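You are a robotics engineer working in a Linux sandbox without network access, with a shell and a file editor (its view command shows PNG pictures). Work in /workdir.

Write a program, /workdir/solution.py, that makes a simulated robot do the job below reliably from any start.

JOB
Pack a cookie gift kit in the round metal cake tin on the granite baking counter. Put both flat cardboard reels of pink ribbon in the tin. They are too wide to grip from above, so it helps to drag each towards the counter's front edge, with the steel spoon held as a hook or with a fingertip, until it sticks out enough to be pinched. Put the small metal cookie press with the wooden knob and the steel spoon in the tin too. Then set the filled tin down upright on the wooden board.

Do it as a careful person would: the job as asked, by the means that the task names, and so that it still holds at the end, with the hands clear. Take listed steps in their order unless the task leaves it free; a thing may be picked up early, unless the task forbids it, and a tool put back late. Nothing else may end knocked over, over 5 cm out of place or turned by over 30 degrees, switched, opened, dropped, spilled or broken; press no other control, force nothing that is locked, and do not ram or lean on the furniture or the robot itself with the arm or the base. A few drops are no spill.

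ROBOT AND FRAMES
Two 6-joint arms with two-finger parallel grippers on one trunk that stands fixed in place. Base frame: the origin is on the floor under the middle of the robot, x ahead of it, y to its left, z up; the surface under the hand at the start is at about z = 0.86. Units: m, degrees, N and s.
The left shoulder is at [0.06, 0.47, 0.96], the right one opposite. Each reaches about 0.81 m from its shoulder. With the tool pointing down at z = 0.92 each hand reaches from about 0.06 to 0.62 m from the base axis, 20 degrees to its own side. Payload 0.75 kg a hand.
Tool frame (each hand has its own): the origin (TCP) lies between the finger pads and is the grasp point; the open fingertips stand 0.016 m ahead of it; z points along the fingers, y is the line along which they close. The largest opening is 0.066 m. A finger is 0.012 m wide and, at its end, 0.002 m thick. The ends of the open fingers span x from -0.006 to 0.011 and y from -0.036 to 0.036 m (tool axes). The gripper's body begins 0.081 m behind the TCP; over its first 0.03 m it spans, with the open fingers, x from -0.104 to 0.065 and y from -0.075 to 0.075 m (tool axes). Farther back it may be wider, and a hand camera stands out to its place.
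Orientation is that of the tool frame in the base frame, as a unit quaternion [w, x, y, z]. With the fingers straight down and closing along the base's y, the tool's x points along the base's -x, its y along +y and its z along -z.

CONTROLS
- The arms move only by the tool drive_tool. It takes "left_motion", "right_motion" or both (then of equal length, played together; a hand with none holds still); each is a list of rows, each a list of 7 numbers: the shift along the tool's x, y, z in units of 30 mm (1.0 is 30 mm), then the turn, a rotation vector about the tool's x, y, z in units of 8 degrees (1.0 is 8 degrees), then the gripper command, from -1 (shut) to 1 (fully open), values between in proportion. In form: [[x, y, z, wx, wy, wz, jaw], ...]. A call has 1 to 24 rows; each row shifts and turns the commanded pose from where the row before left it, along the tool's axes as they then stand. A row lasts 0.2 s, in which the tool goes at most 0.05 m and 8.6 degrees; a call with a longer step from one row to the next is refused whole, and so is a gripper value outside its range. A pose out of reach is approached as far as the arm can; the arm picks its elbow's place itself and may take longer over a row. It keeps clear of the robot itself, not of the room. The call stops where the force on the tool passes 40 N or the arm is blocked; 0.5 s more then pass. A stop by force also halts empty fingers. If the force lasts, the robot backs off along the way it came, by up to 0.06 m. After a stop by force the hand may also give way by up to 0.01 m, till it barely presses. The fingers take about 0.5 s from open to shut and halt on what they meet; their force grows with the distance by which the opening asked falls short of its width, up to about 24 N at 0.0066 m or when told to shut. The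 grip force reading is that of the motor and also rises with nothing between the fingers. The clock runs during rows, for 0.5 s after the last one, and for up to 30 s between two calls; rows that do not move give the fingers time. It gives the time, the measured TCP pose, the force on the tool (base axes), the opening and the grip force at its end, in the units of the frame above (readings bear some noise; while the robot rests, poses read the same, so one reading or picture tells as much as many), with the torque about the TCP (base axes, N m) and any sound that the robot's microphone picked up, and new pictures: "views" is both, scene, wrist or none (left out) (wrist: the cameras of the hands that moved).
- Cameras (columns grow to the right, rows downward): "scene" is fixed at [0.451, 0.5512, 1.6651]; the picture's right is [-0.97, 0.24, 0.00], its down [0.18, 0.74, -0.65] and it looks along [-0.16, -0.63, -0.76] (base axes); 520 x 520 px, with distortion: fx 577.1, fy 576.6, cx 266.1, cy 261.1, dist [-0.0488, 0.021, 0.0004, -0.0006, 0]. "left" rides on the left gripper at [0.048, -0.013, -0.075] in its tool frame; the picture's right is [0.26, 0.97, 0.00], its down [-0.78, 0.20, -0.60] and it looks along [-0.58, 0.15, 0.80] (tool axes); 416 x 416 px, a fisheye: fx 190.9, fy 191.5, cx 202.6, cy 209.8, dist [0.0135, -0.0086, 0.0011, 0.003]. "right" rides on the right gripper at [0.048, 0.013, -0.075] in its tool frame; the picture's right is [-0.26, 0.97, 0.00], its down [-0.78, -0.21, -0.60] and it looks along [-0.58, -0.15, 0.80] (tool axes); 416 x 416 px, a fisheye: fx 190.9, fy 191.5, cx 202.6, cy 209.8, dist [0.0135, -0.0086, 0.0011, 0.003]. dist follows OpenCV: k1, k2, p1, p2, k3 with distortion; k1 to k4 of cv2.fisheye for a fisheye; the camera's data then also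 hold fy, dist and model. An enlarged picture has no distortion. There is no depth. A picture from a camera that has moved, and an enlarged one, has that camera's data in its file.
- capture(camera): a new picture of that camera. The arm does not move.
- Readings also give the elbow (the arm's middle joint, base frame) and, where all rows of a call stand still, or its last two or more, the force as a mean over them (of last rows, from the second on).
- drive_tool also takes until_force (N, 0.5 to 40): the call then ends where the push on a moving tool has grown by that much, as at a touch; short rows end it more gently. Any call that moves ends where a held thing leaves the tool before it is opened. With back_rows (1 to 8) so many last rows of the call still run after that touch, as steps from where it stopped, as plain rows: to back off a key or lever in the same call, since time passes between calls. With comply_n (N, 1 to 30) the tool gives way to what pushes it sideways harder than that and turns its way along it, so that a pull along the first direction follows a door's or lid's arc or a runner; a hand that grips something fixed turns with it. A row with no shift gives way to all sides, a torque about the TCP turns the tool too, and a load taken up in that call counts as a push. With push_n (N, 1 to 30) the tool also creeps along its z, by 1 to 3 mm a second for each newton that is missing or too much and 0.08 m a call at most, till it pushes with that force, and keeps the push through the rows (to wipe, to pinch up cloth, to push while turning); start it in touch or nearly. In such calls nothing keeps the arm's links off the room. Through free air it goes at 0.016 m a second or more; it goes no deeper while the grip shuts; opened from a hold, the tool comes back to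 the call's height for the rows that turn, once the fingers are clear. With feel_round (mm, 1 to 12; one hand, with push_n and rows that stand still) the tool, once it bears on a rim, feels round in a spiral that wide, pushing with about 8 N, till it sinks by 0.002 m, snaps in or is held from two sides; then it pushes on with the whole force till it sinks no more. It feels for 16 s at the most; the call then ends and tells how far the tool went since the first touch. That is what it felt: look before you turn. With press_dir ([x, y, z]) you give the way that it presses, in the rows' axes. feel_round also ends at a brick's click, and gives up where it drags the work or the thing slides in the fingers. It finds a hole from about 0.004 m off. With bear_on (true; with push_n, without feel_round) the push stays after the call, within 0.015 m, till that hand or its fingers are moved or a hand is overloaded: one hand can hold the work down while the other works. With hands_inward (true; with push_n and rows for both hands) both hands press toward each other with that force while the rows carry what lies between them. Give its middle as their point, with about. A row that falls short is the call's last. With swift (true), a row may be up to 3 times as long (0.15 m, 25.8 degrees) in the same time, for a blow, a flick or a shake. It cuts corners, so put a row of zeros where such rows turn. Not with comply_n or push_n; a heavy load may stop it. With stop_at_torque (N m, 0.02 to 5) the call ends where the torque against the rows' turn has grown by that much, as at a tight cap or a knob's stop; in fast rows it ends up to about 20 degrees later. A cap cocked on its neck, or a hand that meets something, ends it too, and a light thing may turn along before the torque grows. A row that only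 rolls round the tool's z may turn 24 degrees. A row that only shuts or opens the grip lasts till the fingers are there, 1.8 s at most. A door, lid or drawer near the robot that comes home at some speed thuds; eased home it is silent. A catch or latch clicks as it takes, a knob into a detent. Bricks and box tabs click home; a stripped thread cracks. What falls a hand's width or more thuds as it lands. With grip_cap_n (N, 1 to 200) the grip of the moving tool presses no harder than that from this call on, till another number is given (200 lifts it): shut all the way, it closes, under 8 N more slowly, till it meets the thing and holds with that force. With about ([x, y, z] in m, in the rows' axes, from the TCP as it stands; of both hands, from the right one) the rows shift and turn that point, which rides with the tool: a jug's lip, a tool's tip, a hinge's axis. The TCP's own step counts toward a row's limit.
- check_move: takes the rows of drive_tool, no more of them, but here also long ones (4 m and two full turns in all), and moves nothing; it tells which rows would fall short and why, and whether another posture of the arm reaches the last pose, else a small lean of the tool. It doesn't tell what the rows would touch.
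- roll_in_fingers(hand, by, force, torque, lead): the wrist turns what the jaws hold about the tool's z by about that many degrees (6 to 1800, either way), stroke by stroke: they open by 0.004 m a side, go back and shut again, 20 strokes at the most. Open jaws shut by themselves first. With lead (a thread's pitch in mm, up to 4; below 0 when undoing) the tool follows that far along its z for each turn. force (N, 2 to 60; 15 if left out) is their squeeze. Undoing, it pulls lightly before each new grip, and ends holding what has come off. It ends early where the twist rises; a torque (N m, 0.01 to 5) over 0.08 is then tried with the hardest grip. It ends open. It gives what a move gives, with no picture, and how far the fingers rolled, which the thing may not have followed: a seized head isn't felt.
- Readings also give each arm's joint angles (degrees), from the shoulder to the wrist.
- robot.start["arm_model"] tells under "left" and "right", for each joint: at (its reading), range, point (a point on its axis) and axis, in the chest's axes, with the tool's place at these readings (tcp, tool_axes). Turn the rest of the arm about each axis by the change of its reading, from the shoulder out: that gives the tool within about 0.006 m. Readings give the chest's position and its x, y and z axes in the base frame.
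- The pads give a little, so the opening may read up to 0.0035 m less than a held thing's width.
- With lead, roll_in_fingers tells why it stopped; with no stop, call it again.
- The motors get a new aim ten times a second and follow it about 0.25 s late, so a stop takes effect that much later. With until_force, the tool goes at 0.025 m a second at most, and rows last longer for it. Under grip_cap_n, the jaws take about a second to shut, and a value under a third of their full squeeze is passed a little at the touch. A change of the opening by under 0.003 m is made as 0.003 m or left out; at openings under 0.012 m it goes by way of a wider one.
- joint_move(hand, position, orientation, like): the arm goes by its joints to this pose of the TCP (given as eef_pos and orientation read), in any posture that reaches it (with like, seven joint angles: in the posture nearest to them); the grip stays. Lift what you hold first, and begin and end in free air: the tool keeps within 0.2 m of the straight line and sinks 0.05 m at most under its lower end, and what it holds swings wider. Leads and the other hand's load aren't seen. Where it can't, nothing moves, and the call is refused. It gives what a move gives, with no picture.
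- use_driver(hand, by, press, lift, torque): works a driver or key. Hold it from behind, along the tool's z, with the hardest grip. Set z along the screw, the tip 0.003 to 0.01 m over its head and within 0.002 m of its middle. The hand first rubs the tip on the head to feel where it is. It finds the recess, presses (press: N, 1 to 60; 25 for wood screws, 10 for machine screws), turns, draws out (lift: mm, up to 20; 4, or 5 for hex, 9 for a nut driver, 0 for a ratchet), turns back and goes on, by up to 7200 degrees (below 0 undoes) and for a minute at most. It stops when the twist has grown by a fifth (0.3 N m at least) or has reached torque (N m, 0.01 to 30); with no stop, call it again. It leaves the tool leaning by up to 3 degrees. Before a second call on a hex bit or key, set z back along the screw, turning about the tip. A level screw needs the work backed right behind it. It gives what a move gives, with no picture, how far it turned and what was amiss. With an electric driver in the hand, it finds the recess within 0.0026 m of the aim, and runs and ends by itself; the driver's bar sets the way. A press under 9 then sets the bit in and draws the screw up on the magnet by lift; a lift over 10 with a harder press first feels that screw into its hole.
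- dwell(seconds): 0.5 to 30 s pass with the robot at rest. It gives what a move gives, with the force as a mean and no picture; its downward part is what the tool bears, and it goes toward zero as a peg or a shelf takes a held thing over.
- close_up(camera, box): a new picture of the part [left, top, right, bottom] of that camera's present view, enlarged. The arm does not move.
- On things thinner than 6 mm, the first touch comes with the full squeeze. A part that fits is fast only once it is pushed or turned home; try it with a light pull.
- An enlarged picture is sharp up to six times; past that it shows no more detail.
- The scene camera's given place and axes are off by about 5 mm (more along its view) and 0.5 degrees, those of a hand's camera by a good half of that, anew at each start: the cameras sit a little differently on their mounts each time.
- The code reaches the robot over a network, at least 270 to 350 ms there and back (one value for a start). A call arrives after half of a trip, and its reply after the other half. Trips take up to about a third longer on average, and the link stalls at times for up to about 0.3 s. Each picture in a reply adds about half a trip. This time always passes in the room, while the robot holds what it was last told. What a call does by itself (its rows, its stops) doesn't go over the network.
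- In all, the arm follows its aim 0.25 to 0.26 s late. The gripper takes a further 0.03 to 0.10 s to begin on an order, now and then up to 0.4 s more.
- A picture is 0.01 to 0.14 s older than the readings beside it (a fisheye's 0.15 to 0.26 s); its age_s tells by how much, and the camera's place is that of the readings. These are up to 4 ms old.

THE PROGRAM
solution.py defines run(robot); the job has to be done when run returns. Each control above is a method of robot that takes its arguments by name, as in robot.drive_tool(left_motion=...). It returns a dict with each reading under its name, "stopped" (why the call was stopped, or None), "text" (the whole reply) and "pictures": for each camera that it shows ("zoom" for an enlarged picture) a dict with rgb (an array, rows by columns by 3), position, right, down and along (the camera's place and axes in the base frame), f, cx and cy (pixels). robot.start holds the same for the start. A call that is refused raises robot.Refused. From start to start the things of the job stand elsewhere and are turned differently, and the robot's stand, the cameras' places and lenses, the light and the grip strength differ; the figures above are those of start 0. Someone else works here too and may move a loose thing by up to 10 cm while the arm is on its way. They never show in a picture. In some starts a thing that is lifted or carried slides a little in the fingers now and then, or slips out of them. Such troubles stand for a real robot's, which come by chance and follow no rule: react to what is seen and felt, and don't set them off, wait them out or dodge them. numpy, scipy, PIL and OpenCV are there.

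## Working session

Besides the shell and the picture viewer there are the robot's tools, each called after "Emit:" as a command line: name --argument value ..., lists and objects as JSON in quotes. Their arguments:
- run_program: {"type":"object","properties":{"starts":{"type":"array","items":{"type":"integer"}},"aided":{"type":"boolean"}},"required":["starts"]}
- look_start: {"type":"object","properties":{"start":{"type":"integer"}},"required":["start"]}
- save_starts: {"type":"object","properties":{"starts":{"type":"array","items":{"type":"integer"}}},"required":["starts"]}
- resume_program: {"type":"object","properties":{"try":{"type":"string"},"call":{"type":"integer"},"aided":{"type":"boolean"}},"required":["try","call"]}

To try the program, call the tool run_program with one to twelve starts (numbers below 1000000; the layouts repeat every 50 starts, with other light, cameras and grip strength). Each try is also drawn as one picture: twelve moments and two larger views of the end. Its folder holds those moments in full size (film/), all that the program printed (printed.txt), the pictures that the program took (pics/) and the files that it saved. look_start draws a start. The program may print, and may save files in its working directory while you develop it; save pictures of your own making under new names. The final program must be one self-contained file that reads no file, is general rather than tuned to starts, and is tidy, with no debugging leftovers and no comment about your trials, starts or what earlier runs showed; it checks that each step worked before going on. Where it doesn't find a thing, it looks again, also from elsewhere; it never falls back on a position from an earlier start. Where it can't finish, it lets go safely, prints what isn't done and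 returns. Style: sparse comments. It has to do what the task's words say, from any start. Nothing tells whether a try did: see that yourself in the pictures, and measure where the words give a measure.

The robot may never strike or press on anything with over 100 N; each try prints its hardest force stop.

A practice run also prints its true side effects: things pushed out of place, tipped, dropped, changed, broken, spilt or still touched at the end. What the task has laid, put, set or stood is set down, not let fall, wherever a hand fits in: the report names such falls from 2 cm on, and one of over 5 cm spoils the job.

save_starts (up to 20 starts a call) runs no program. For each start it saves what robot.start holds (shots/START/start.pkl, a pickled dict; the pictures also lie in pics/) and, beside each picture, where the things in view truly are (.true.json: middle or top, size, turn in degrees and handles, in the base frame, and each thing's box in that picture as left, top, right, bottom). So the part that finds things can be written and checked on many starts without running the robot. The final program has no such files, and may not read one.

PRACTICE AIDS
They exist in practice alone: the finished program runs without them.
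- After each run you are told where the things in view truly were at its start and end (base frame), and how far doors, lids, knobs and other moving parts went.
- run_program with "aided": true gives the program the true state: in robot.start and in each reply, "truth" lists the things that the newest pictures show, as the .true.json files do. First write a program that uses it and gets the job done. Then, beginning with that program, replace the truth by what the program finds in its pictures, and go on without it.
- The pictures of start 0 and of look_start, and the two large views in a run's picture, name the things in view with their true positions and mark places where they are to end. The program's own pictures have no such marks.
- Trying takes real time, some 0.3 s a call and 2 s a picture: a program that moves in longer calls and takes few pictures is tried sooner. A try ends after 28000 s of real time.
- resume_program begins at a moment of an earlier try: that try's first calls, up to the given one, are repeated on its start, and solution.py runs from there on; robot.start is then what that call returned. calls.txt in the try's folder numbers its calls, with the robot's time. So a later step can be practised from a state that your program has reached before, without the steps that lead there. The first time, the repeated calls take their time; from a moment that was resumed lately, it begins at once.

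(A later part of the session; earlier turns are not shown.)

View /workdir/pics/sheet0.png

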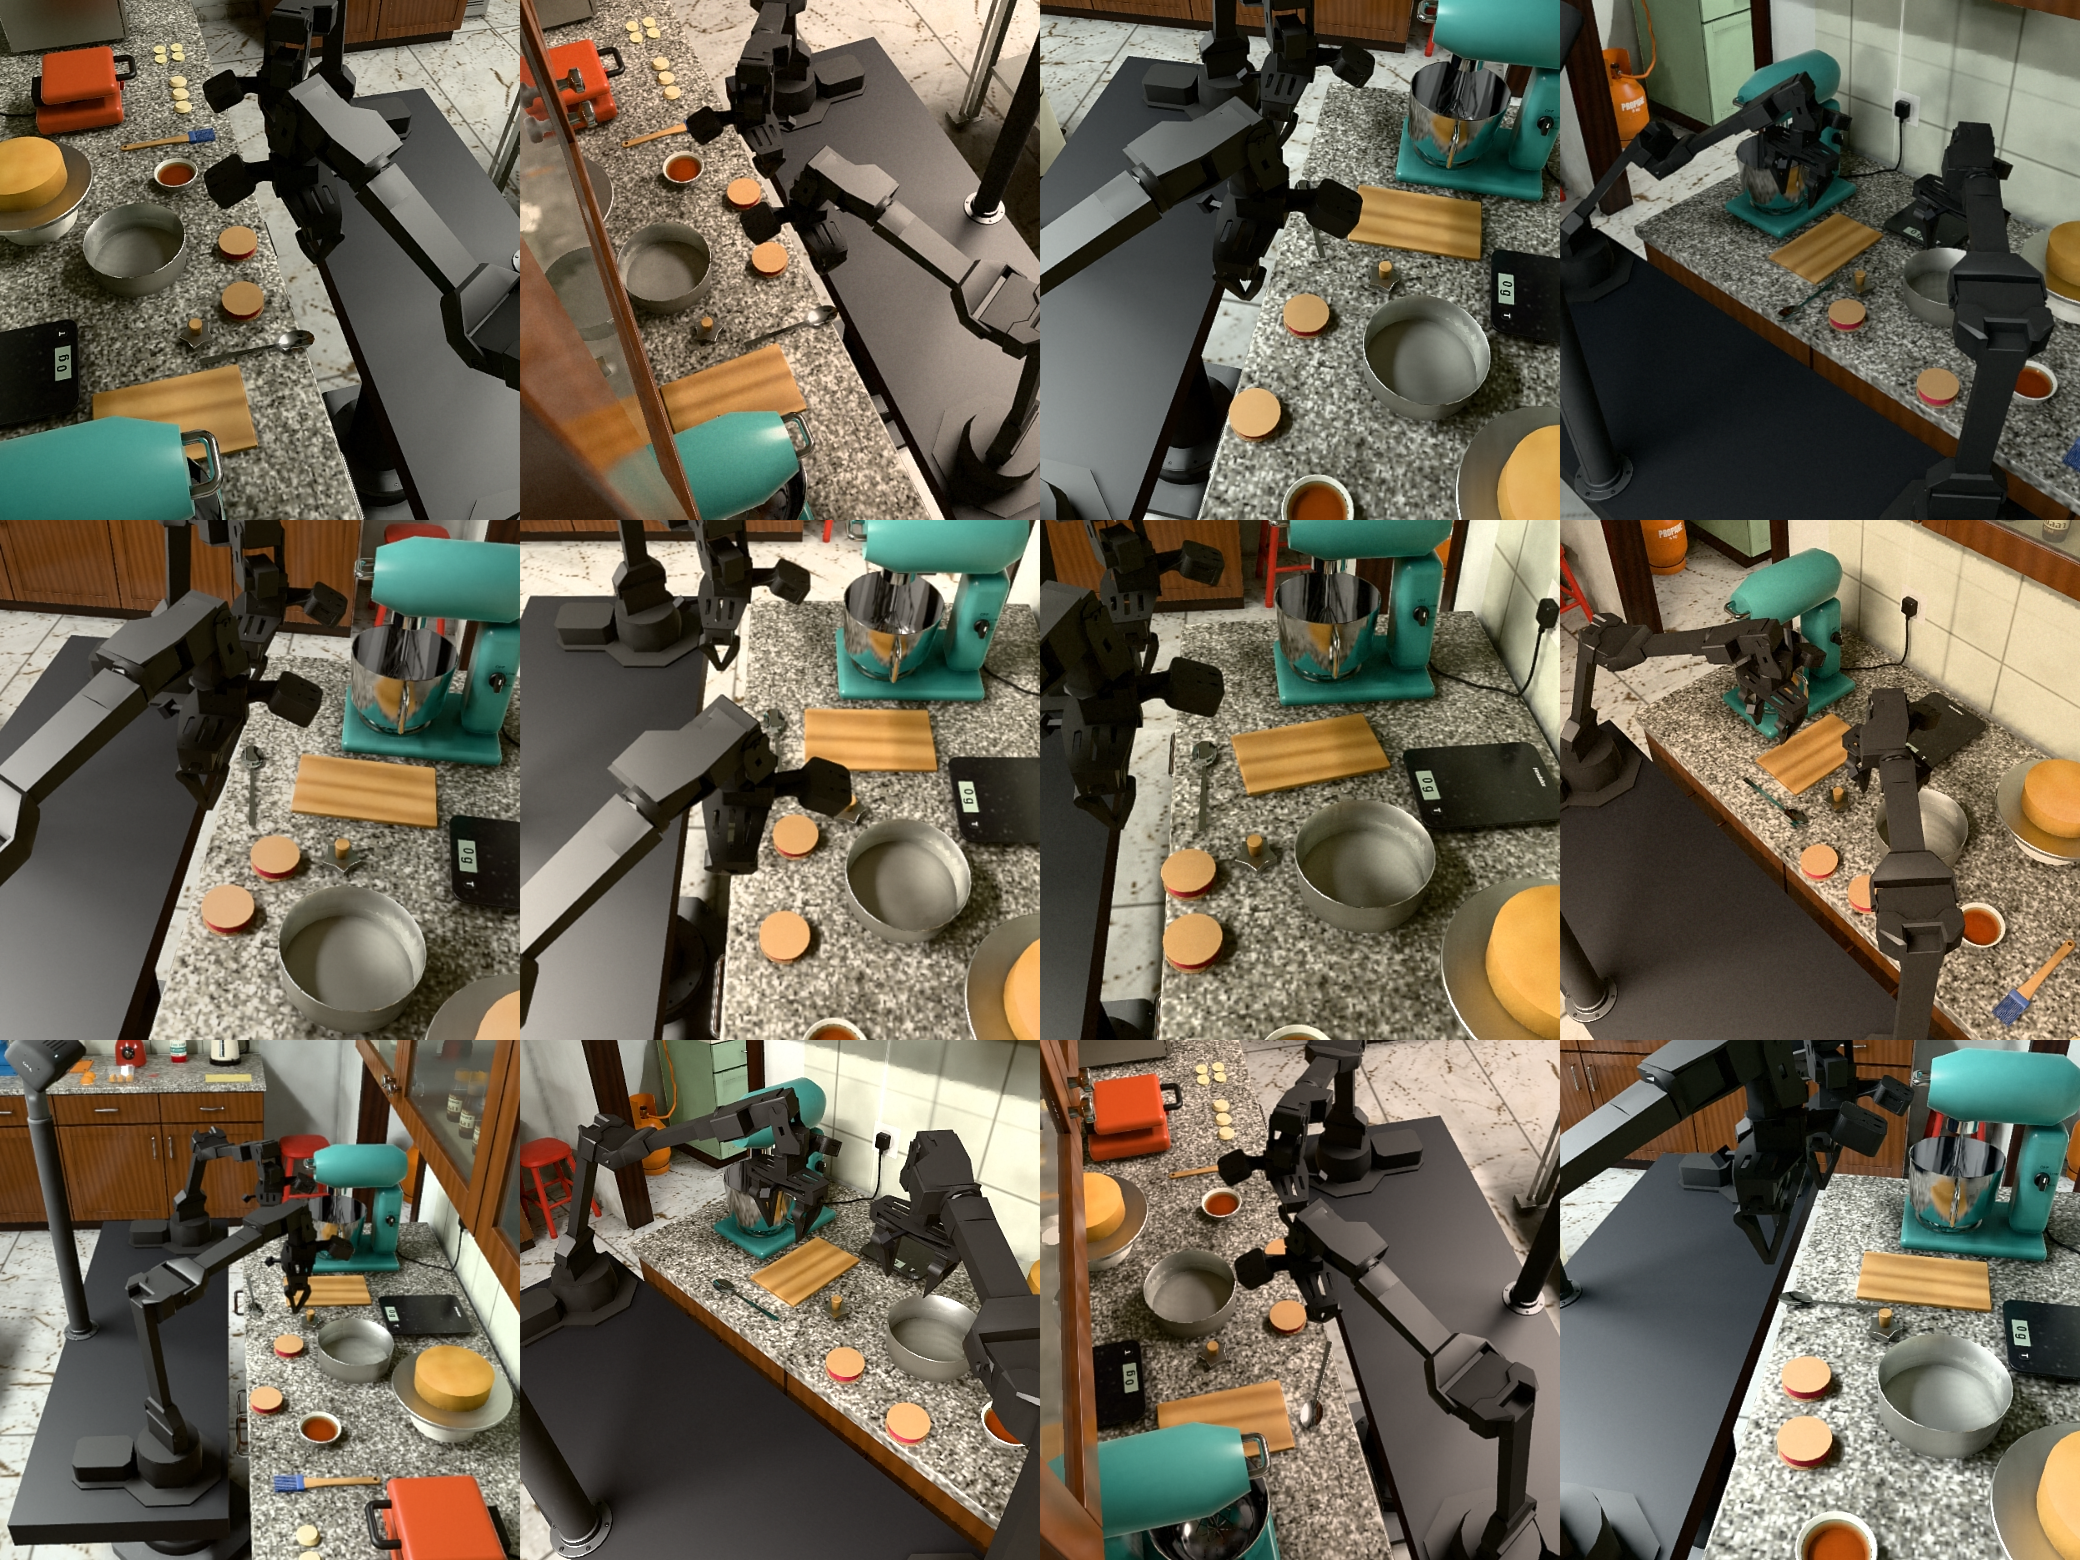

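View /workdir/pics/sheet1.png

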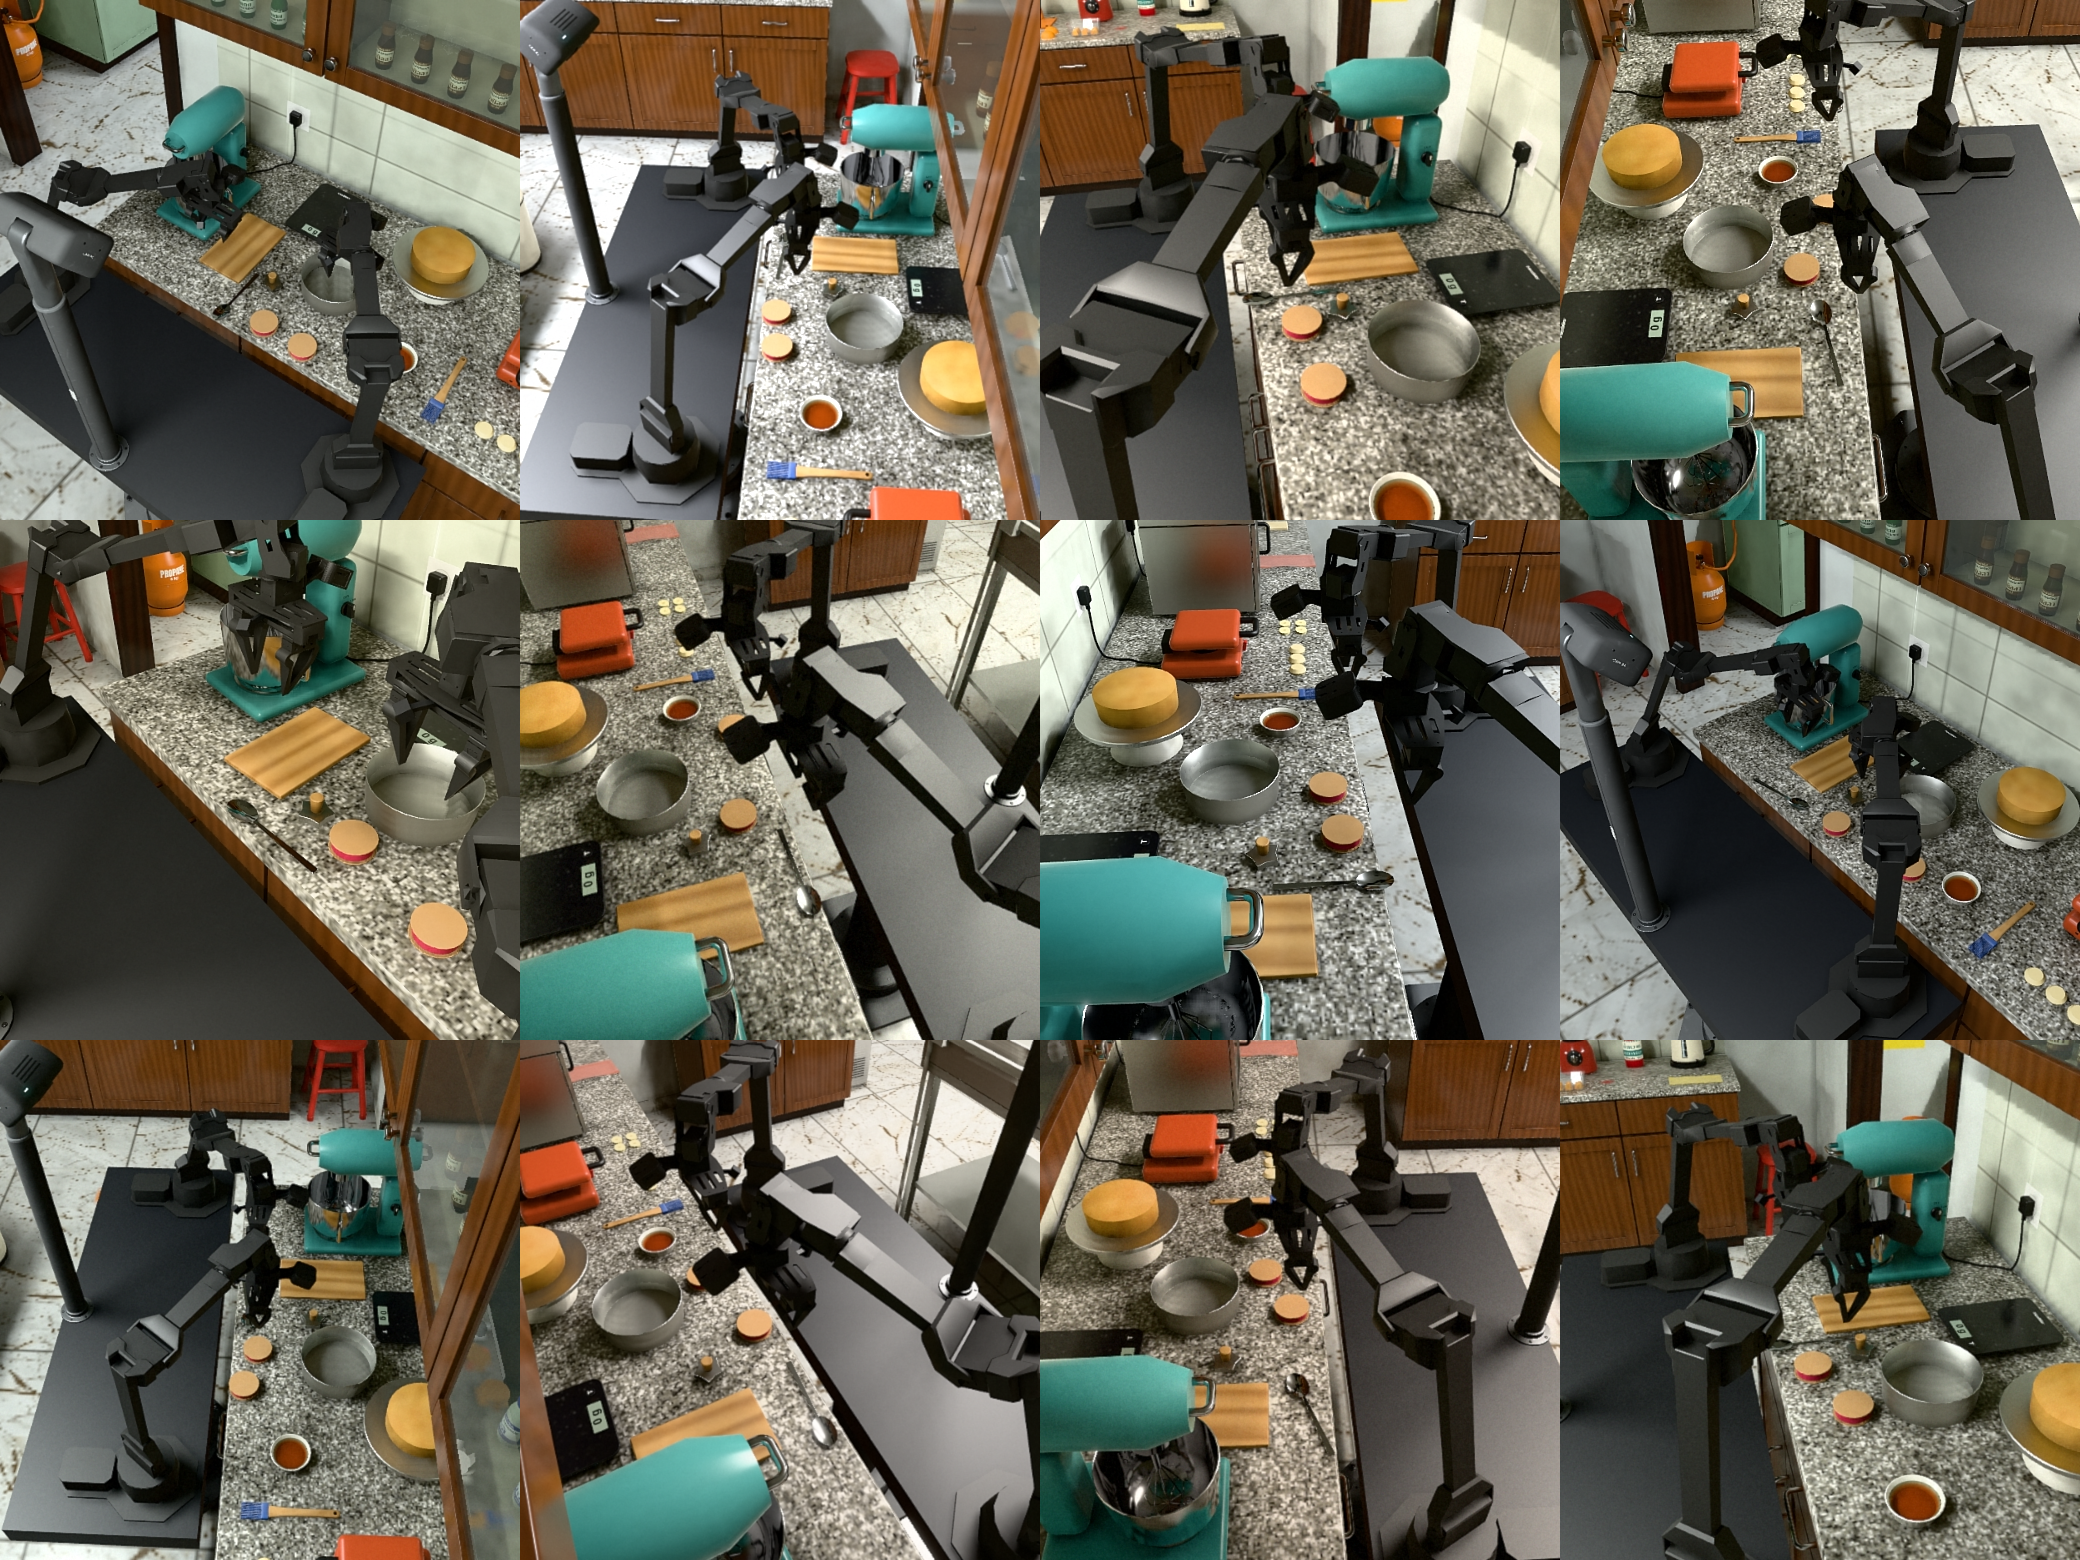

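```bash
cd /workdir; cat > camlib.py <<'E'
import numpy as np, cv2, pickle, json
def load(s): return pickle.load(open(f'/workdir/shots/{s}/start.pkl','rb'))
def truth(s):
    T={}
    for c in ['scene','left','right']:
        for t in json.load(open(f'/workdir/shots/{s}/pics/000_{c}.true.json'))['things']:
            if 'centre' in t: T[(t['name'],tuple(t['centre']))]=t
    return list(T.values())
def Rc(p): return np.stack([p['right'],p['down'],p['along']],1)
def proj(p,X):
    X=np.asarray(X,float); c=(X-np.asarray(p['position']))@Rc(p)
    fy=p.get('fy',p['f']); m=p.get('model'); d=p.get('dist')
    if m=='fisheye':
        r=np.hypot(c[...,0],c[...,1])+1e-12; th=np.arctan2(r,c[...,2]); t2=th*th
        td=th*(1+t2*(d[0]+t2*(d[1]+t2*(d[2]+t2*d[3])))); x=c[...,0]/r*td; y=c[...,1]/r*td
    else:
        z=np.maximum(c[...,2],1e-3); x=c[...,0]/z; y=c[...,1]/z
        if d is not None:
            r2=x*x+y*y; k=1+r2*(d[0]+r2*(d[1]+r2*d[4]))
            x,y=x*k+2*d[2]*x*y+d[3]*(r2+2*x*x), y*k+d[2]*(r2+2*y*y)+2*d[3]*x*y
    return np.stack([p['f']*x+p['cx'],fy*y+p['cy']],-1)
def ray(p,uv):
    uv=np.asarray(uv,float); fy=p.get('fy',p['f']); m=p.get('model'); d=p.get('dist')
    x=(uv[...,0]-p['cx'])/p['f']; y=(uv[...,1]-p['cy'])/fy
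    if m=='fisheye':
        td=np.hypot(x,y)+1e-12; th=td.copy()
        for _ in range(8):
            t2=th*th; th=td/(1+t2*(d[0]+t2*(d[1]+t2*(d[2]+t2*d[3]))))
        c=np.stack([x/td*np.sin(th),y/td*np.sin(th),np.cos(th)],-1)
    else:
        x0,y0=x,y
        if d is not None:
            for _ in range(8):
                r2=x*x+y*y; k=1+r2*(d[0]+r2*(d[1]+r2*d[4]))
                x,y=(x0-2*d[2]*x*y-d[3]*(r2+2*x*x))/k,(y0-d[2]*(r2+2*y*y)-2*d[3]*x*y)/k
        c=np.stack([x,y,np.ones_like(x)],-1); c/=np.linalg.norm(c,axis=-1,keepdims=True)
    return c@Rc(p).T
def onplane(p,uv,z):
    r=ray(p,uv); o=np.asarray(p['position']); t=(z-o[2])/r[...,2]
    return o+r*t[...,None]
def top(p,z,x0,x1,y0,y1,res):
    xs=np.arange(x1,x0,-res); ys=np.arange(y1,y0,-res)
    X=np.stack(np.broadcast_arrays(xs[:,None],ys[None,:],z),-1)
    uv=proj(p,X).astype(np.float32)
    return cv2.remap(p['rgb'],uv[...,0],uv[...,1],cv2.INTER_LINEAR)
def tri(obs):
    A=np.zeros((3,3));b=np.zeros(3)
    for p,uv in obs:
        r=ray(p,uv);M=np.eye(3)-np.outer(r,r);A+=M;b+=M@np.asarray(p['position'])
    return np.linalg.solve(A,b)
E
python3 - <<'E'
from camlib import *
from PIL import Image
P={s:load(s)['pictures']['scene'] for s in range(40)}
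# platform top front-right corner
print(tri([(P[0],(424,90)),(P[1],(876-520,38))]))
im=Image.new('RGB',(2080,1040))
for i,s in enumerate([8,20]):
    im.paste(Image.fromarray(P[s]['rgb']).resize((1040,1040),Image.LANCZOS),(1040*i,0))
im.save('pics/a.png')
E
```

```text
[-0.22924646 -0.56333767  0.86465375]
```

View /workdir/pics/a.png

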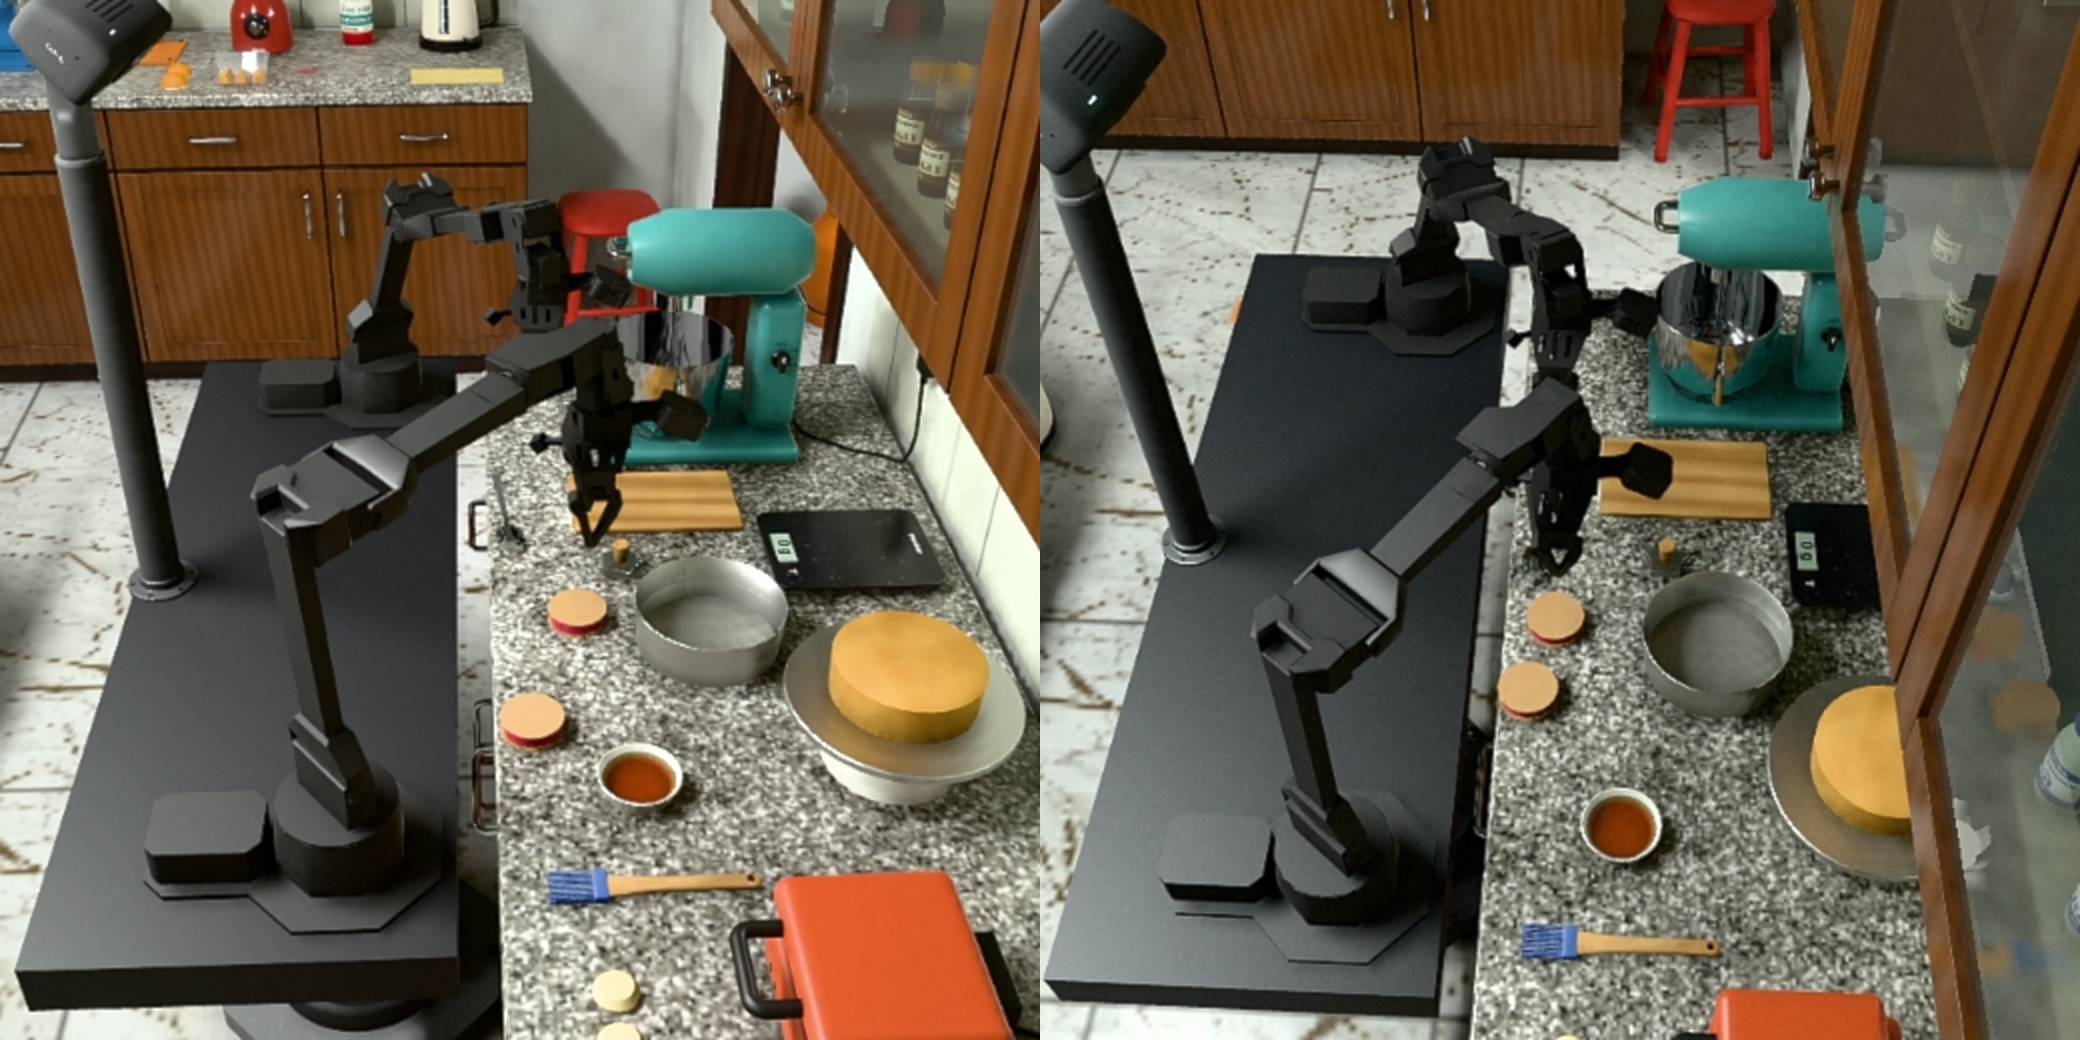

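```bash
cd /workdir; python3 - <<'E'
from camlib import *
from PIL import Image
P={s:load(s)['pictures']['scene'] for s in range(40)}
h=lambda u,v:(u/2-.25,v/2-.25)
print(tri([(P[8],h(457,961)),(P[20],h(1438-1040,997))]))
print(tri([(P[8],h(17,973)),(P[20],h(1046-1040,981))]))
print(tri([(P[8],h(207,363)),(P[20],h(1255-1040,255))]))
print(tri([(P[8],h(17,973)),(P[0],(424,90)),(P[1],(876-520,38))]))
print(onplane(P[8],h(457,961),0.86),onplane(P[8],h(456,363),0.86),onplane(P[8],h(500,900),0.86),onplane(P[8],h(490,500),0.86))
im=Image.new('RGB',(2000,1800))
for i,s in enumerate([0,1,2,4,5,6,8,13,15,17,20,26]):
    t=top(P[s],0.86,0.1,0.7,-0.4,0.35,0.0015).copy()
    for x in (0.15,0.2,0.25):
        r=int((0.7-x)/0.0015); t[r,::4]=(255,0,0)
    im.paste(Image.fromarray(t),(500*(i%4),400*(i//4)))
im.crop((0,0,2000,1200)).save('pics/a.png')
E
```

```text
[ 0.16987049 -0.5858769   0.8080097 ]
[-0.25369252 -0.59023114  0.81795126]
[-0.2629941   0.65191213  0.81114808]
[-0.24865094 -0.59971216  0.83375809]
[ 0.17441651 -0.625319    0.86      ] [0.17159866 0.5363179  0.86      ] [ 0.2159728 -0.5566786  0.86     ] [0.21957826 0.13392801 0.86      ]
```

View /workdir/pics/a.png

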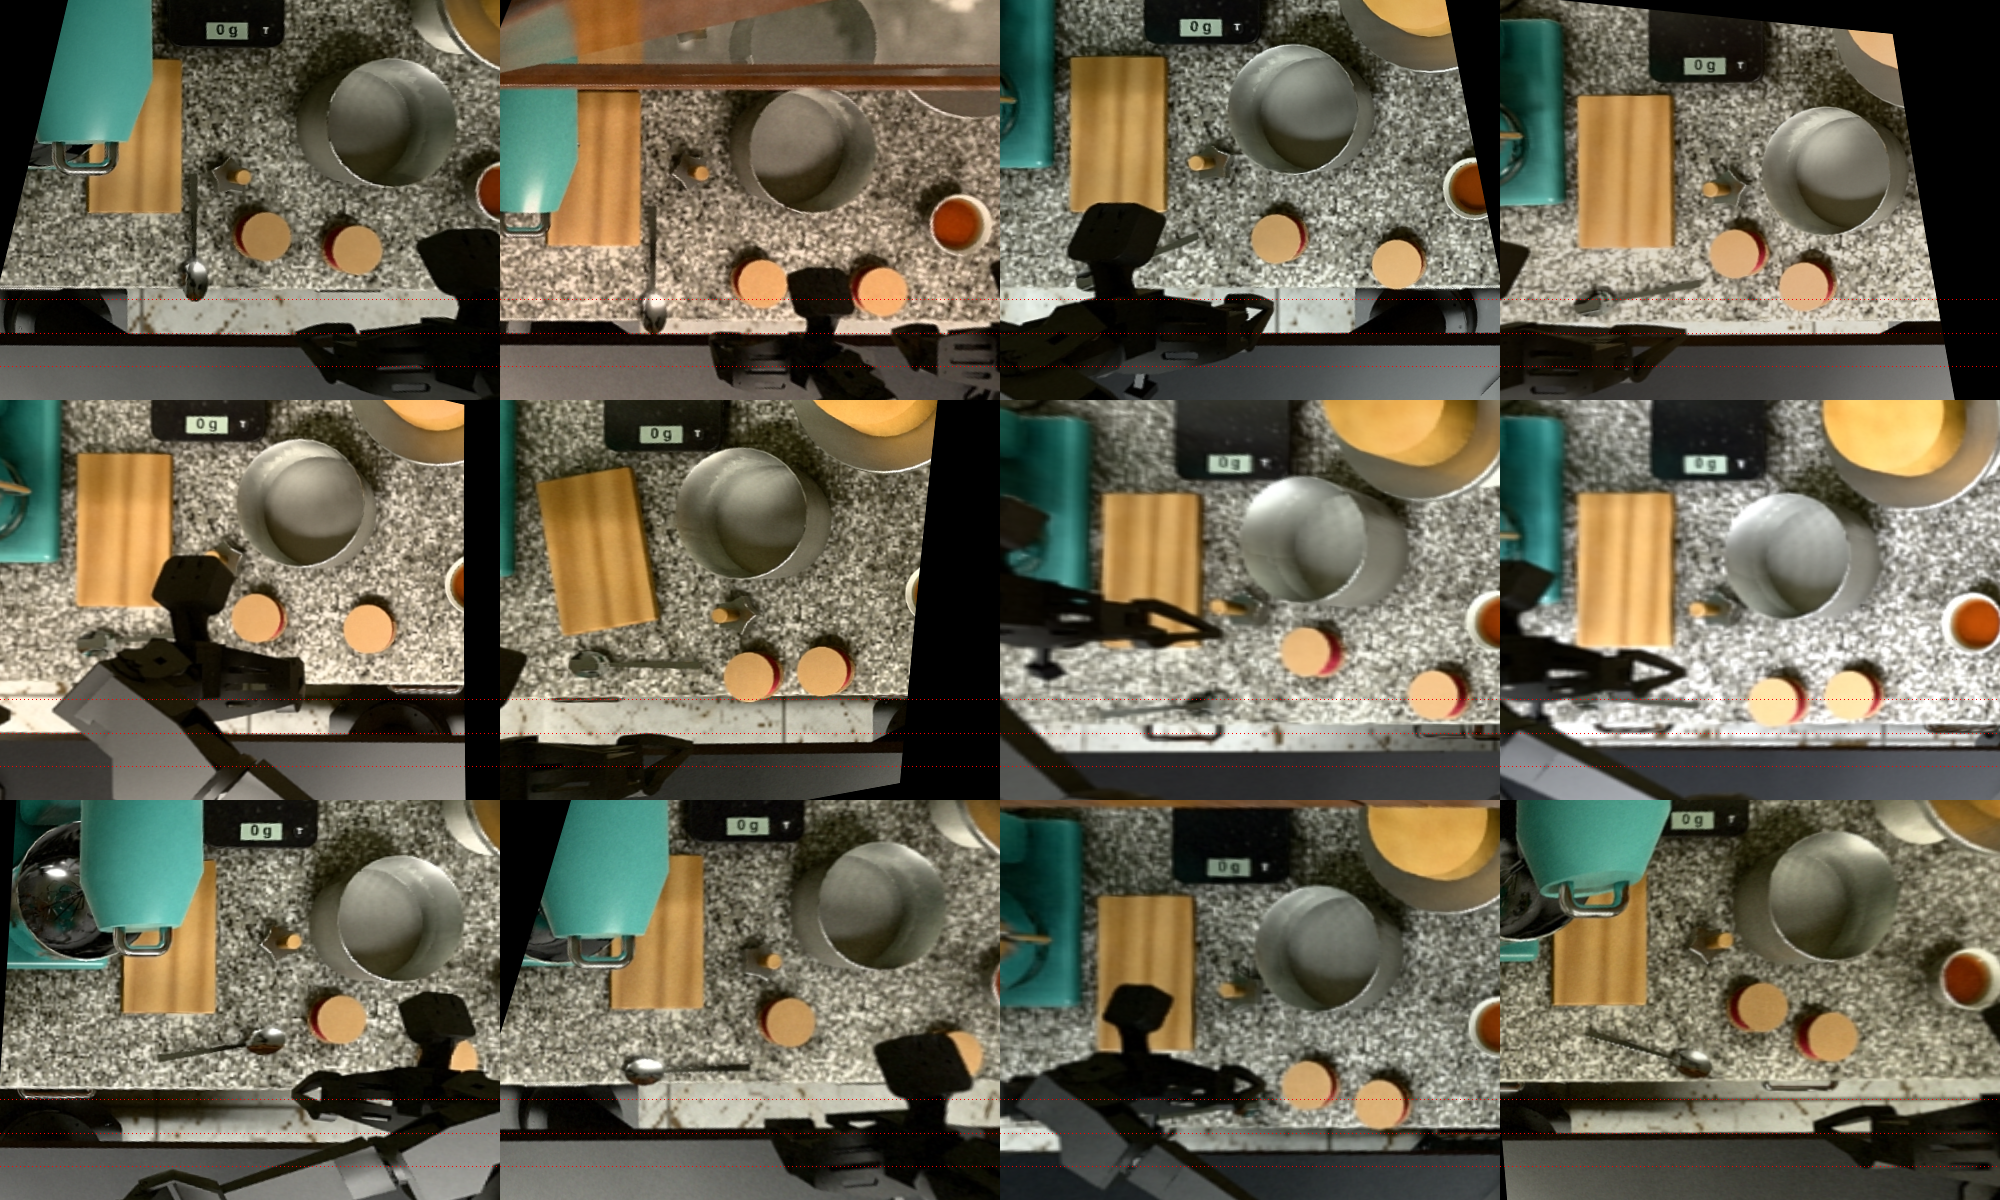

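```bash
cd /workdir; mkdir -p dev; sed -n '/^def Rc/,/^def top/p' camlib.py | head -n -1 > dev/cam_part.py
cat > dev/base.py <<'E'
import numpy as np, cv2, pickle, time
from scipy.spatial.transform import Rotation as Rot
def qR(q): return Rot.from_quat([q[1],q[2],q[3],q[0]]).as_matrix()
def Rq(R):
    q=Rot.from_matrix(R).as_quat(); return [float(q[3]),float(q[0]),float(q[1]),float(q[2])]
DOWN=np.diag([-1.,1,-1])
def Rz(a): return Rot.from_euler('z',a,degrees=True).as_matrix()
def Ry(a): return Rot.from_euler('y',a,degrees=True).as_matrix()
def Rx(a): return Rot.from_euler('x',a,degrees=True).as_matrix()
LOG=[]
class Arm:
    def __init__(s,robot,h):
        s.r=robot;s.h=h;s.upd(robot.start);s.cp=s.p.copy();s.cR=s.R.copy();s.jaw=1.
    def upd(s,o):
        s.o=o;s.p=np.array(o[s.h+'_eef_pos']);s.R=qR(o[s.h+'_orientation']);s.f=np.array(o[s.h+'_force']);s.w=o[s.h+'_grip_width']
    def rows(s,p,R,jaw,step=0.03,astep=7):
        rv=Rot.from_matrix(s.cR.T@R).as_rotvec()
        n=int(max(1,np.ceil(np.linalg.norm(p-s.cp)/step),np.ceil(np.degrees(np.linalg.norm(rv))/astep)))
        out=[];Rk=s.cR.copy();d=(p-s.cp)/n
        for i in range(n):
            out.append([*(Rk.T@d/0.03),*(np.degrees(rv)/n/8),jaw]);Rk=Rk@Rot.from_rotvec(rv/n).as_matrix()
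        return [[float(v) for v in r] for r in out]
    def go(s,p=None,R=None,jaw=None,step=0.03,astep=7,hold=0,tag='',**kw):
        p=s.cp if p is None else np.array(p,float);R=s.cR if R is None else R
        if jaw is not None:s.jaw=float(jaw)
        rows=s.rows(p,R,s.jaw,step,astep)+[[0,0,0,0,0,0,s.jaw]]*hold
        for i in range(0,len(rows),24):
            o=s.r.drive_tool(**{s.h+'_motion':rows[i:i+24]},**kw);s.upd(o)
            if o['stopped']:break
        s.cp=p.copy();s.cR=R.copy()
        print(tag,s.h,'t',o['time'],'cmd',p.round(4),'err',((s.p-p)*1000).round(1),'rot',np.degrees(Rot.from_matrix(s.R@R.T).as_rotvec()).round(1),'F',s.f,'w',s.w,o[s.h+'_gripper_force'],'q',o[s.h+'_joint angles'],o['stopped'])
        if o['stopped']: s.cp=s.p.copy();s.cR=s.R.copy(); print(o['text'])
        LOG.append((tag,o,p,R))
        return o
def zoom(robot,cam,pic,X,half,tag=''):
    u,v=proj(pic,X)
    o=robot.close_up(camera=cam,box=[int(u-half),int(v-half),int(u+half),int(v+half)]);LOG.append((tag,o,None,None));return o
def T(o,name): return [t for t in o['truth'] if t['name']==name]
def save(): pickle.dump(LOG,open('log.pkl','wb'))
E
cat > dev/e1.py <<'E'
def run(robot):
    st=robot.start;LOG.append(('start',st,None,None))
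    print(st['truth'])
    sc=st['pictures']['scene']
    R=Arm(robot,'right');L=Arm(robot,'left')
    for n,h in (('ribbon reel',40),('star cookie press',40),('round cake tin',80)):
        o=zoom(robot,'scene',sc,T(st,n)[0]['centre'],h,n)
    print(o['text']);print({k:v for k,v in o['pictures']['zoom'].items() if k!='rgb'})
    L.go([0.15,0.3,1.1],DOWN,tag='park')
    R.go([0.3,-0.12,1.05],DOWN,tag='a',views='both')
    R.go(hold=2,tag='still')
    R.go(hold=2,tag='still')
    R.go([0.3,-0.12,0.98],DOWN,tag='b',views='both')
    R.go([0.33,-0.12,0.98],DOWN,tag='c',views='both')
    o=robot.close_up(camera='right',box=[100,80,320,300]);LOG.append(('wz',o,None,None));print(o['text']);print({k:v for k,v in o['pictures']['zoom'].items() if k!='rgb'})
    R.go([0.36,0.0,1.0],DOWN,tag='d',views='both')
    # fingers toward +x, closing along base y, then along the vertical
    Rh=Ry(-60)@DOWN
    R.go([0.36,-0.05,0.98],Rh,tag='pitch',views='both')
    zoom(robot,'scene',sc,R.p-0.06*R.R[:,2],100,'g0')
    for sgn in (1,):
        Rp=Rh@Rz(90*sgn)
        print(robot.check_move(right_motion=R.rows(R.cp,Rp,1.))['text'])
        R.go(R=Rp,tag='roll',views='both')
        zoom(robot,'scene',sc,R.p-0.06*R.R[:,2],100,'g1')
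        R.go(jaw=-0.3,hold=3,tag='half',views='both')
        zoom(robot,'scene',sc,R.p-0.06*R.R[:,2],100,'g2')
        R.go(jaw=-1,hold=3,tag='shut',views='both')
        zoom(robot,'scene',sc,R.p-0.06*R.R[:,2],100,'g3')
    save()
E
cat dev/base.py dev/cam_part.py dev/e1.py > solution.py
```

```text
(no output)
```

Emit:
run_program --starts '[18]' --aided true

```text
start 18: the program ran to its end; ended at 28 s after 20 calls; force stops 0; side effects: none; picture: runs/003_start18/film.png
truly, at the start (base frame, m): ribbon reel middle [0.324, -0.033, 0.871], turned -116.0 degrees; round cake tin middle [0.515, -0.163, 0.89], turned 4.0 degrees; ribbon reel middle [0.338, -0.152, 0.871], turned -71.0 degrees; star cookie press middle [0.461, 0.005, 0.88], turned 90.0 degrees; table spoon middle [0.35, 0.07, 0.863], turned -180.0 degrees; wooden spice board middle [0.5, 0.16, 0.866], turned -180.0 degrees; dish of apricot glaze middle [0.42, -0.37, 0.873], turned 90.0 degrees; stand mixer bowl middle [0.54, 0.331, 0.954], turned -90.0 degrees; stand mixer whisk middle [0.54, 0.35, 0.947], turned to 0.0 degrees (shut 0.0, open 360.0); stand mixer tilt head middle [0.597, 0.35, 1.15], turned to -0.0 degrees (shut 0.0, open 55.0); pastry brush middle [0.42, -0.5, 0.866], turned -180.0 degrees; baking counter second drawer middle [0.458, -0.26, 0.716], slid to 0.0 (shut 0.0, open 0.38); kitchen scale tare button middle [0.654, -0.025, 0.879], slid to -0.0 (shut 0.0, open 0.002); plain layer gateau middle [0.7, -0.33, 0.978], turned 90.0 degrees; icing turntable plate middle [0.7, -0.33, 0.946], turned to 0.0 degrees (shut 0.0, open 360.0)
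truly, at the end (base frame, m): ribbon reel middle [0.324, -0.033, 0.871], turned -116.0 degrees; round cake tin middle [0.515, -0.163, 0.89], turned 4.0 degrees; ribbon reel middle [0.338, -0.152, 0.871], turned -71.0 degrees; star cookie press middle [0.461, 0.005, 0.88], turned 90.0 degrees; table spoon middle [0.35, 0.07, 0.863], turned -180.0 degrees; wooden spice board middle [0.5, 0.16, 0.866], turned -180.0 degrees; kitchen scale tare button middle [0.654, -0.025, 0.879], slid to -0.0 (shut 0.0, open 0.002); dish of apricot glaze middle [0.42, -0.37, 0.873], turned 90.0 degrees; baking counter second drawer middle [0.458, -0.26, 0.716], slid to 0.0 (shut 0.0, open 0.38); kitchen scale middle [0.74, 0.03, 0.869], turned -90.0 degrees; stand mixer whisk middle [0.54, 0.35, 0.947], turned to 0.0 degrees (shut 0.0, open 360.0); stand mixer bowl middle [0.54, 0.331, 0.954], turned -90.0 degrees; baking counter first drawer middle [0.458, 0.28, 0.716], slid to 0.0 (shut 0.0, open 0.38); plain layer gateau middle [0.7, -0.33, 0.978], turned 90.0 degrees; icing turntable plate middle [0.7, -0.33, 0.946], turned to 0.0 degrees (shut 0.0, open 360.0); icing turntable middle [0.7, -0.33, 0.9], turned -90.0 degrees
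truly, parts that move: stand mixer whisk turns from 0 (shut) to 360 (open) degrees: 0 at the start, 0 to 0 on the way, 0 at the end; stand mixer tilt head turns from 0 (shut) to 55 (open) degrees: -0 at the start, -0 to -0 on the way, -0 at the end; baking counter second drawer slides from 0 (shut) to 380 (open) mm: 0 at the start, 0 to 0 on the way, 0 at the end; kitchen scale tare button slides from 0 (shut) to 2 (open) mm: -0 at the start, -0 to -0 on the way, -0 at the end; icing turntable plate turns from 0 (shut) to 360 (open) degrees: 0 at the start, 0 to 0 on the way, 0 at the end; baking counter first drawer slides from 0 (shut) to 380 (open) mm: 0 at the start, 0 to 0 on the way, 0 at the end; stand mixer speed dial turns from 0 (shut) to 120 (open) degrees: 0 at the start, 0 to 0 on the way, 0 at the end
osition': array([0.422 , 0.648 , 1.5535]), 'right': array([-0.9982,  0.0602,  0.    ]), 'down': array([ 0.0383,  0.6351, -0.7715]), 'along': array([-0.0465, -0.7701, -0.6362]), 'f': 1836.6, 'cx': 513.4, 'cy': 260.3, 'age_s': 0.022}
park left t 3.8 cmd [0.15 0.3  1.1 ] err [ 2.9 -2.   0.5] rot [-0.5 -0.5  0. ] F [ 5.8 -8.2  6.2] w 0.0659 0.0 q [61.7, -30.6, 0.0, 110.7, -0.1, 99.4, 61.7] None
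a right t 5.2 cmd [ 0.3  -0.12  1.05] err [ 0.1 -1.7  5.9] rot [ 0.5 -0.2  0. ] F [2.7 3.8 7. ] w 0.0659 0.1 q [55.4, 12.2, 0.0, 74.9, 0.0, 92.4, 55.4] None
still right t 7.0 cmd [ 0.3  -0.12  1.05] err [ 0.4 -1.3  4.7] rot [ 0.3 -0.3  0. ] F [2.6 1.1 5.7] w 0.0659 0.0 q [55.5, 12.3, 0.0, 75.0, 0.0, 92.3, 55.4] None
still right t 8.4 cmd [ 0.3  -0.12  1.05] err [ 0.3 -1.4  4.3] rot [ 0.3 -0.3  0. ] F [1.5 0.2 5.1] w 0.0659 0.0 q [55.5, 12.3, 0.0, 75.1, 0.0, 92.2, 55.4] None
b right t 9.9 cmd [ 0.3  -0.12  0.98] err [ 0.2 -0.4  5.8] rot [ 0.3 -0.3  0. ] F [1.5 3.4 6.6] w 0.0659 0.2 q [55.5, 13.3, 0.0, 86.8, 0.0, 79.4, 55.5] None
c right t 11.4 cmd [ 0.33 -0.12  0.98] err [-1.8 -2.5  0.4] rot [ 0.1 -0.2  0. ] F [-11.  -13.7  -5.8] w 0.0659 0.0 q [52.4, 16.6, 0.0, 83.1, 0.0, 80.2, 52.3] None
1.38 times; it has an f, cx and cy of its own
{'position': array([ 0.2818, -0.1102,  1.0555]), 'right': array([0.2548, 0.967 , 0.0017]), 'down': array([ 0.7744, -0.205 ,  0.5986]), 'along': array([ 0.5792, -0.1512, -0.8011]), 'f': 262.9, 'cx': 189.2, 'cy': 255.1, 'age_s': 0.24}
d right t 14.2 cmd [0.36 0.   1.  ] err [ 0.  -3.5 -1. ] rot [-0.3  0.1  0.1] F [-10.3 -15.2  -3.4] w 0.0659 0.1 q [57.2, 52.4, 0.0, 17.6, 0.0, 110.4, 57.1] None
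pitch right t 17.3 cmd [ 0.36 -0.05  0.98] err [  0.6  -0.9 -12. ] rot [-0.8  0.8 -0.3] F [ 5.6 17.  -3.4] w 0.0659 0.1 q [73.0, 23.8, 0.0, 94.0, -67.5, 63.1, 106.9] None
right hand would fall short: row 11, 12, 13 (row 11: joint 6 at its end (1 is at the shoulder); short by 0.002 m and 7.0 degrees; another posture of the arm reaches the last pose)
roll right t 21.5 cmd [ 0.36 -0.05  0.98] err [ -0.5  -2.7 -11.3] rot [-20.    1.   10.6] F [ 0.9  4.2 -4.5] w 0.0659 0.0 q [73.1, 23.5, 0.0, 94.4, -67.6, 63.4, 175.1] None
half right t 24.2 cmd [ 0.36 -0.05  0.98] err [ -0.5  -2.8 -10.5] rot [-19.6   0.9  10.4] F [ 2.4  6.9 -4.6] w 0.0237 0.0 q [73.1, 23.5, 0.0, 94.4, -67.6, 63.4, 175.4] None
shut right t 26.9 cmd [ 0.36 -0.05  0.98] err [-0.4 -2.8 -9.8] rot [-19.5   0.8  10.5] F [ 1.9  1.9 -5. ] w 0.0 25.6 q [73.1, 23.4, 0.0, 94.4, -67.6, 63.5, 175.4] None
```

```bash
cd /workdir; ls runs/003_start18 runs/003_start18/pics | head -80; cat runs/003_start18/calls.txt | cut -c1-200; python3 - <<'E'
import pickle,numpy as np
from PIL import Image
L=pickle.load(open('runs/003_start18/log.pkl','rb'))
zs=[(t,o['pictures']['zoom']['rgb']) for t,o,_,_ in L if 'zoom' in o['pictures']]
print([(t,z.shape) for t,z in zs])
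im=Image.new('RGB',(2080,1040))
for i,(t,z) in enumerate(zs): im.paste(Image.fromarray(z),(520*(i%4),520*(i//4)))
im.save('pics/a.png')
E
```

```text
runs/003_start18:
calls.txt
film
film.png
log.pkl
pics
printed.txt
solution.py

runs/003_start18/pics:
000_left.json
000_left.png
000_right.json
000_right.png
000_scene.json
000_scene.png
001_zoom.json
001_zoom.png
002_zoom.json
002_zoom.png
003_zoom.json
003_zoom.png
005_right.json
005_right.png
005_scene.json
005_scene.png
008_right.json
008_right.png
008_scene.json
008_scene.png
009_right.json
009_right.png
009_scene.json
009_scene.png
010_zoom.json
010_zoom.png
011_right.json
011_right.png
011_scene.json
011_scene.png
012_right.json
012_right.png
012_scene.json
012_scene.png
013_zoom.json
013_zoom.png
015_right.json
015_right.png
015_scene.json
015_scene.png
016_zoom.json
016_zoom.png
017_right.json
017_right.png
017_scene.json
017_scene.png
018_zoom.json
018_zoom.png
019_right.json
019_right.png
019_scene.json
019_scene.png
020_zoom.json
020_zoom.png
1 0.2 s close_up
2 0.7 s close_up
3 1.2 s close_up
4 3.8 s drive_tool
5 5.2 s drive_tool
6 7.0 s drive_tool
7 8.4 s drive_tool
8 9.9 s drive_tool
9 11.4 s drive_tool
10 12.1 s close_up
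11 14.2 s drive_tool
12 17.3 s drive_tool
13 17.9 s close_up
14 18.4 s check_move
15 21.5 s drive_tool
16 22.1 s close_up
17 24.2 s drive_tool
18 24.8 s close_up
19 26.9 s drive_tool
20 27.5 s close_up
[('ribbon reel', (520, 520, 3)), ('star cookie press', (520, 520, 3)), ('round cake tin', (520, 520, 3)), ('wz', (416, 416, 3)), ('g0', (520, 520, 3)), ('g1', (520, 520, 3)), ('g2', (520, 520, 3)), ('g3', (520, 520, 3))]
```

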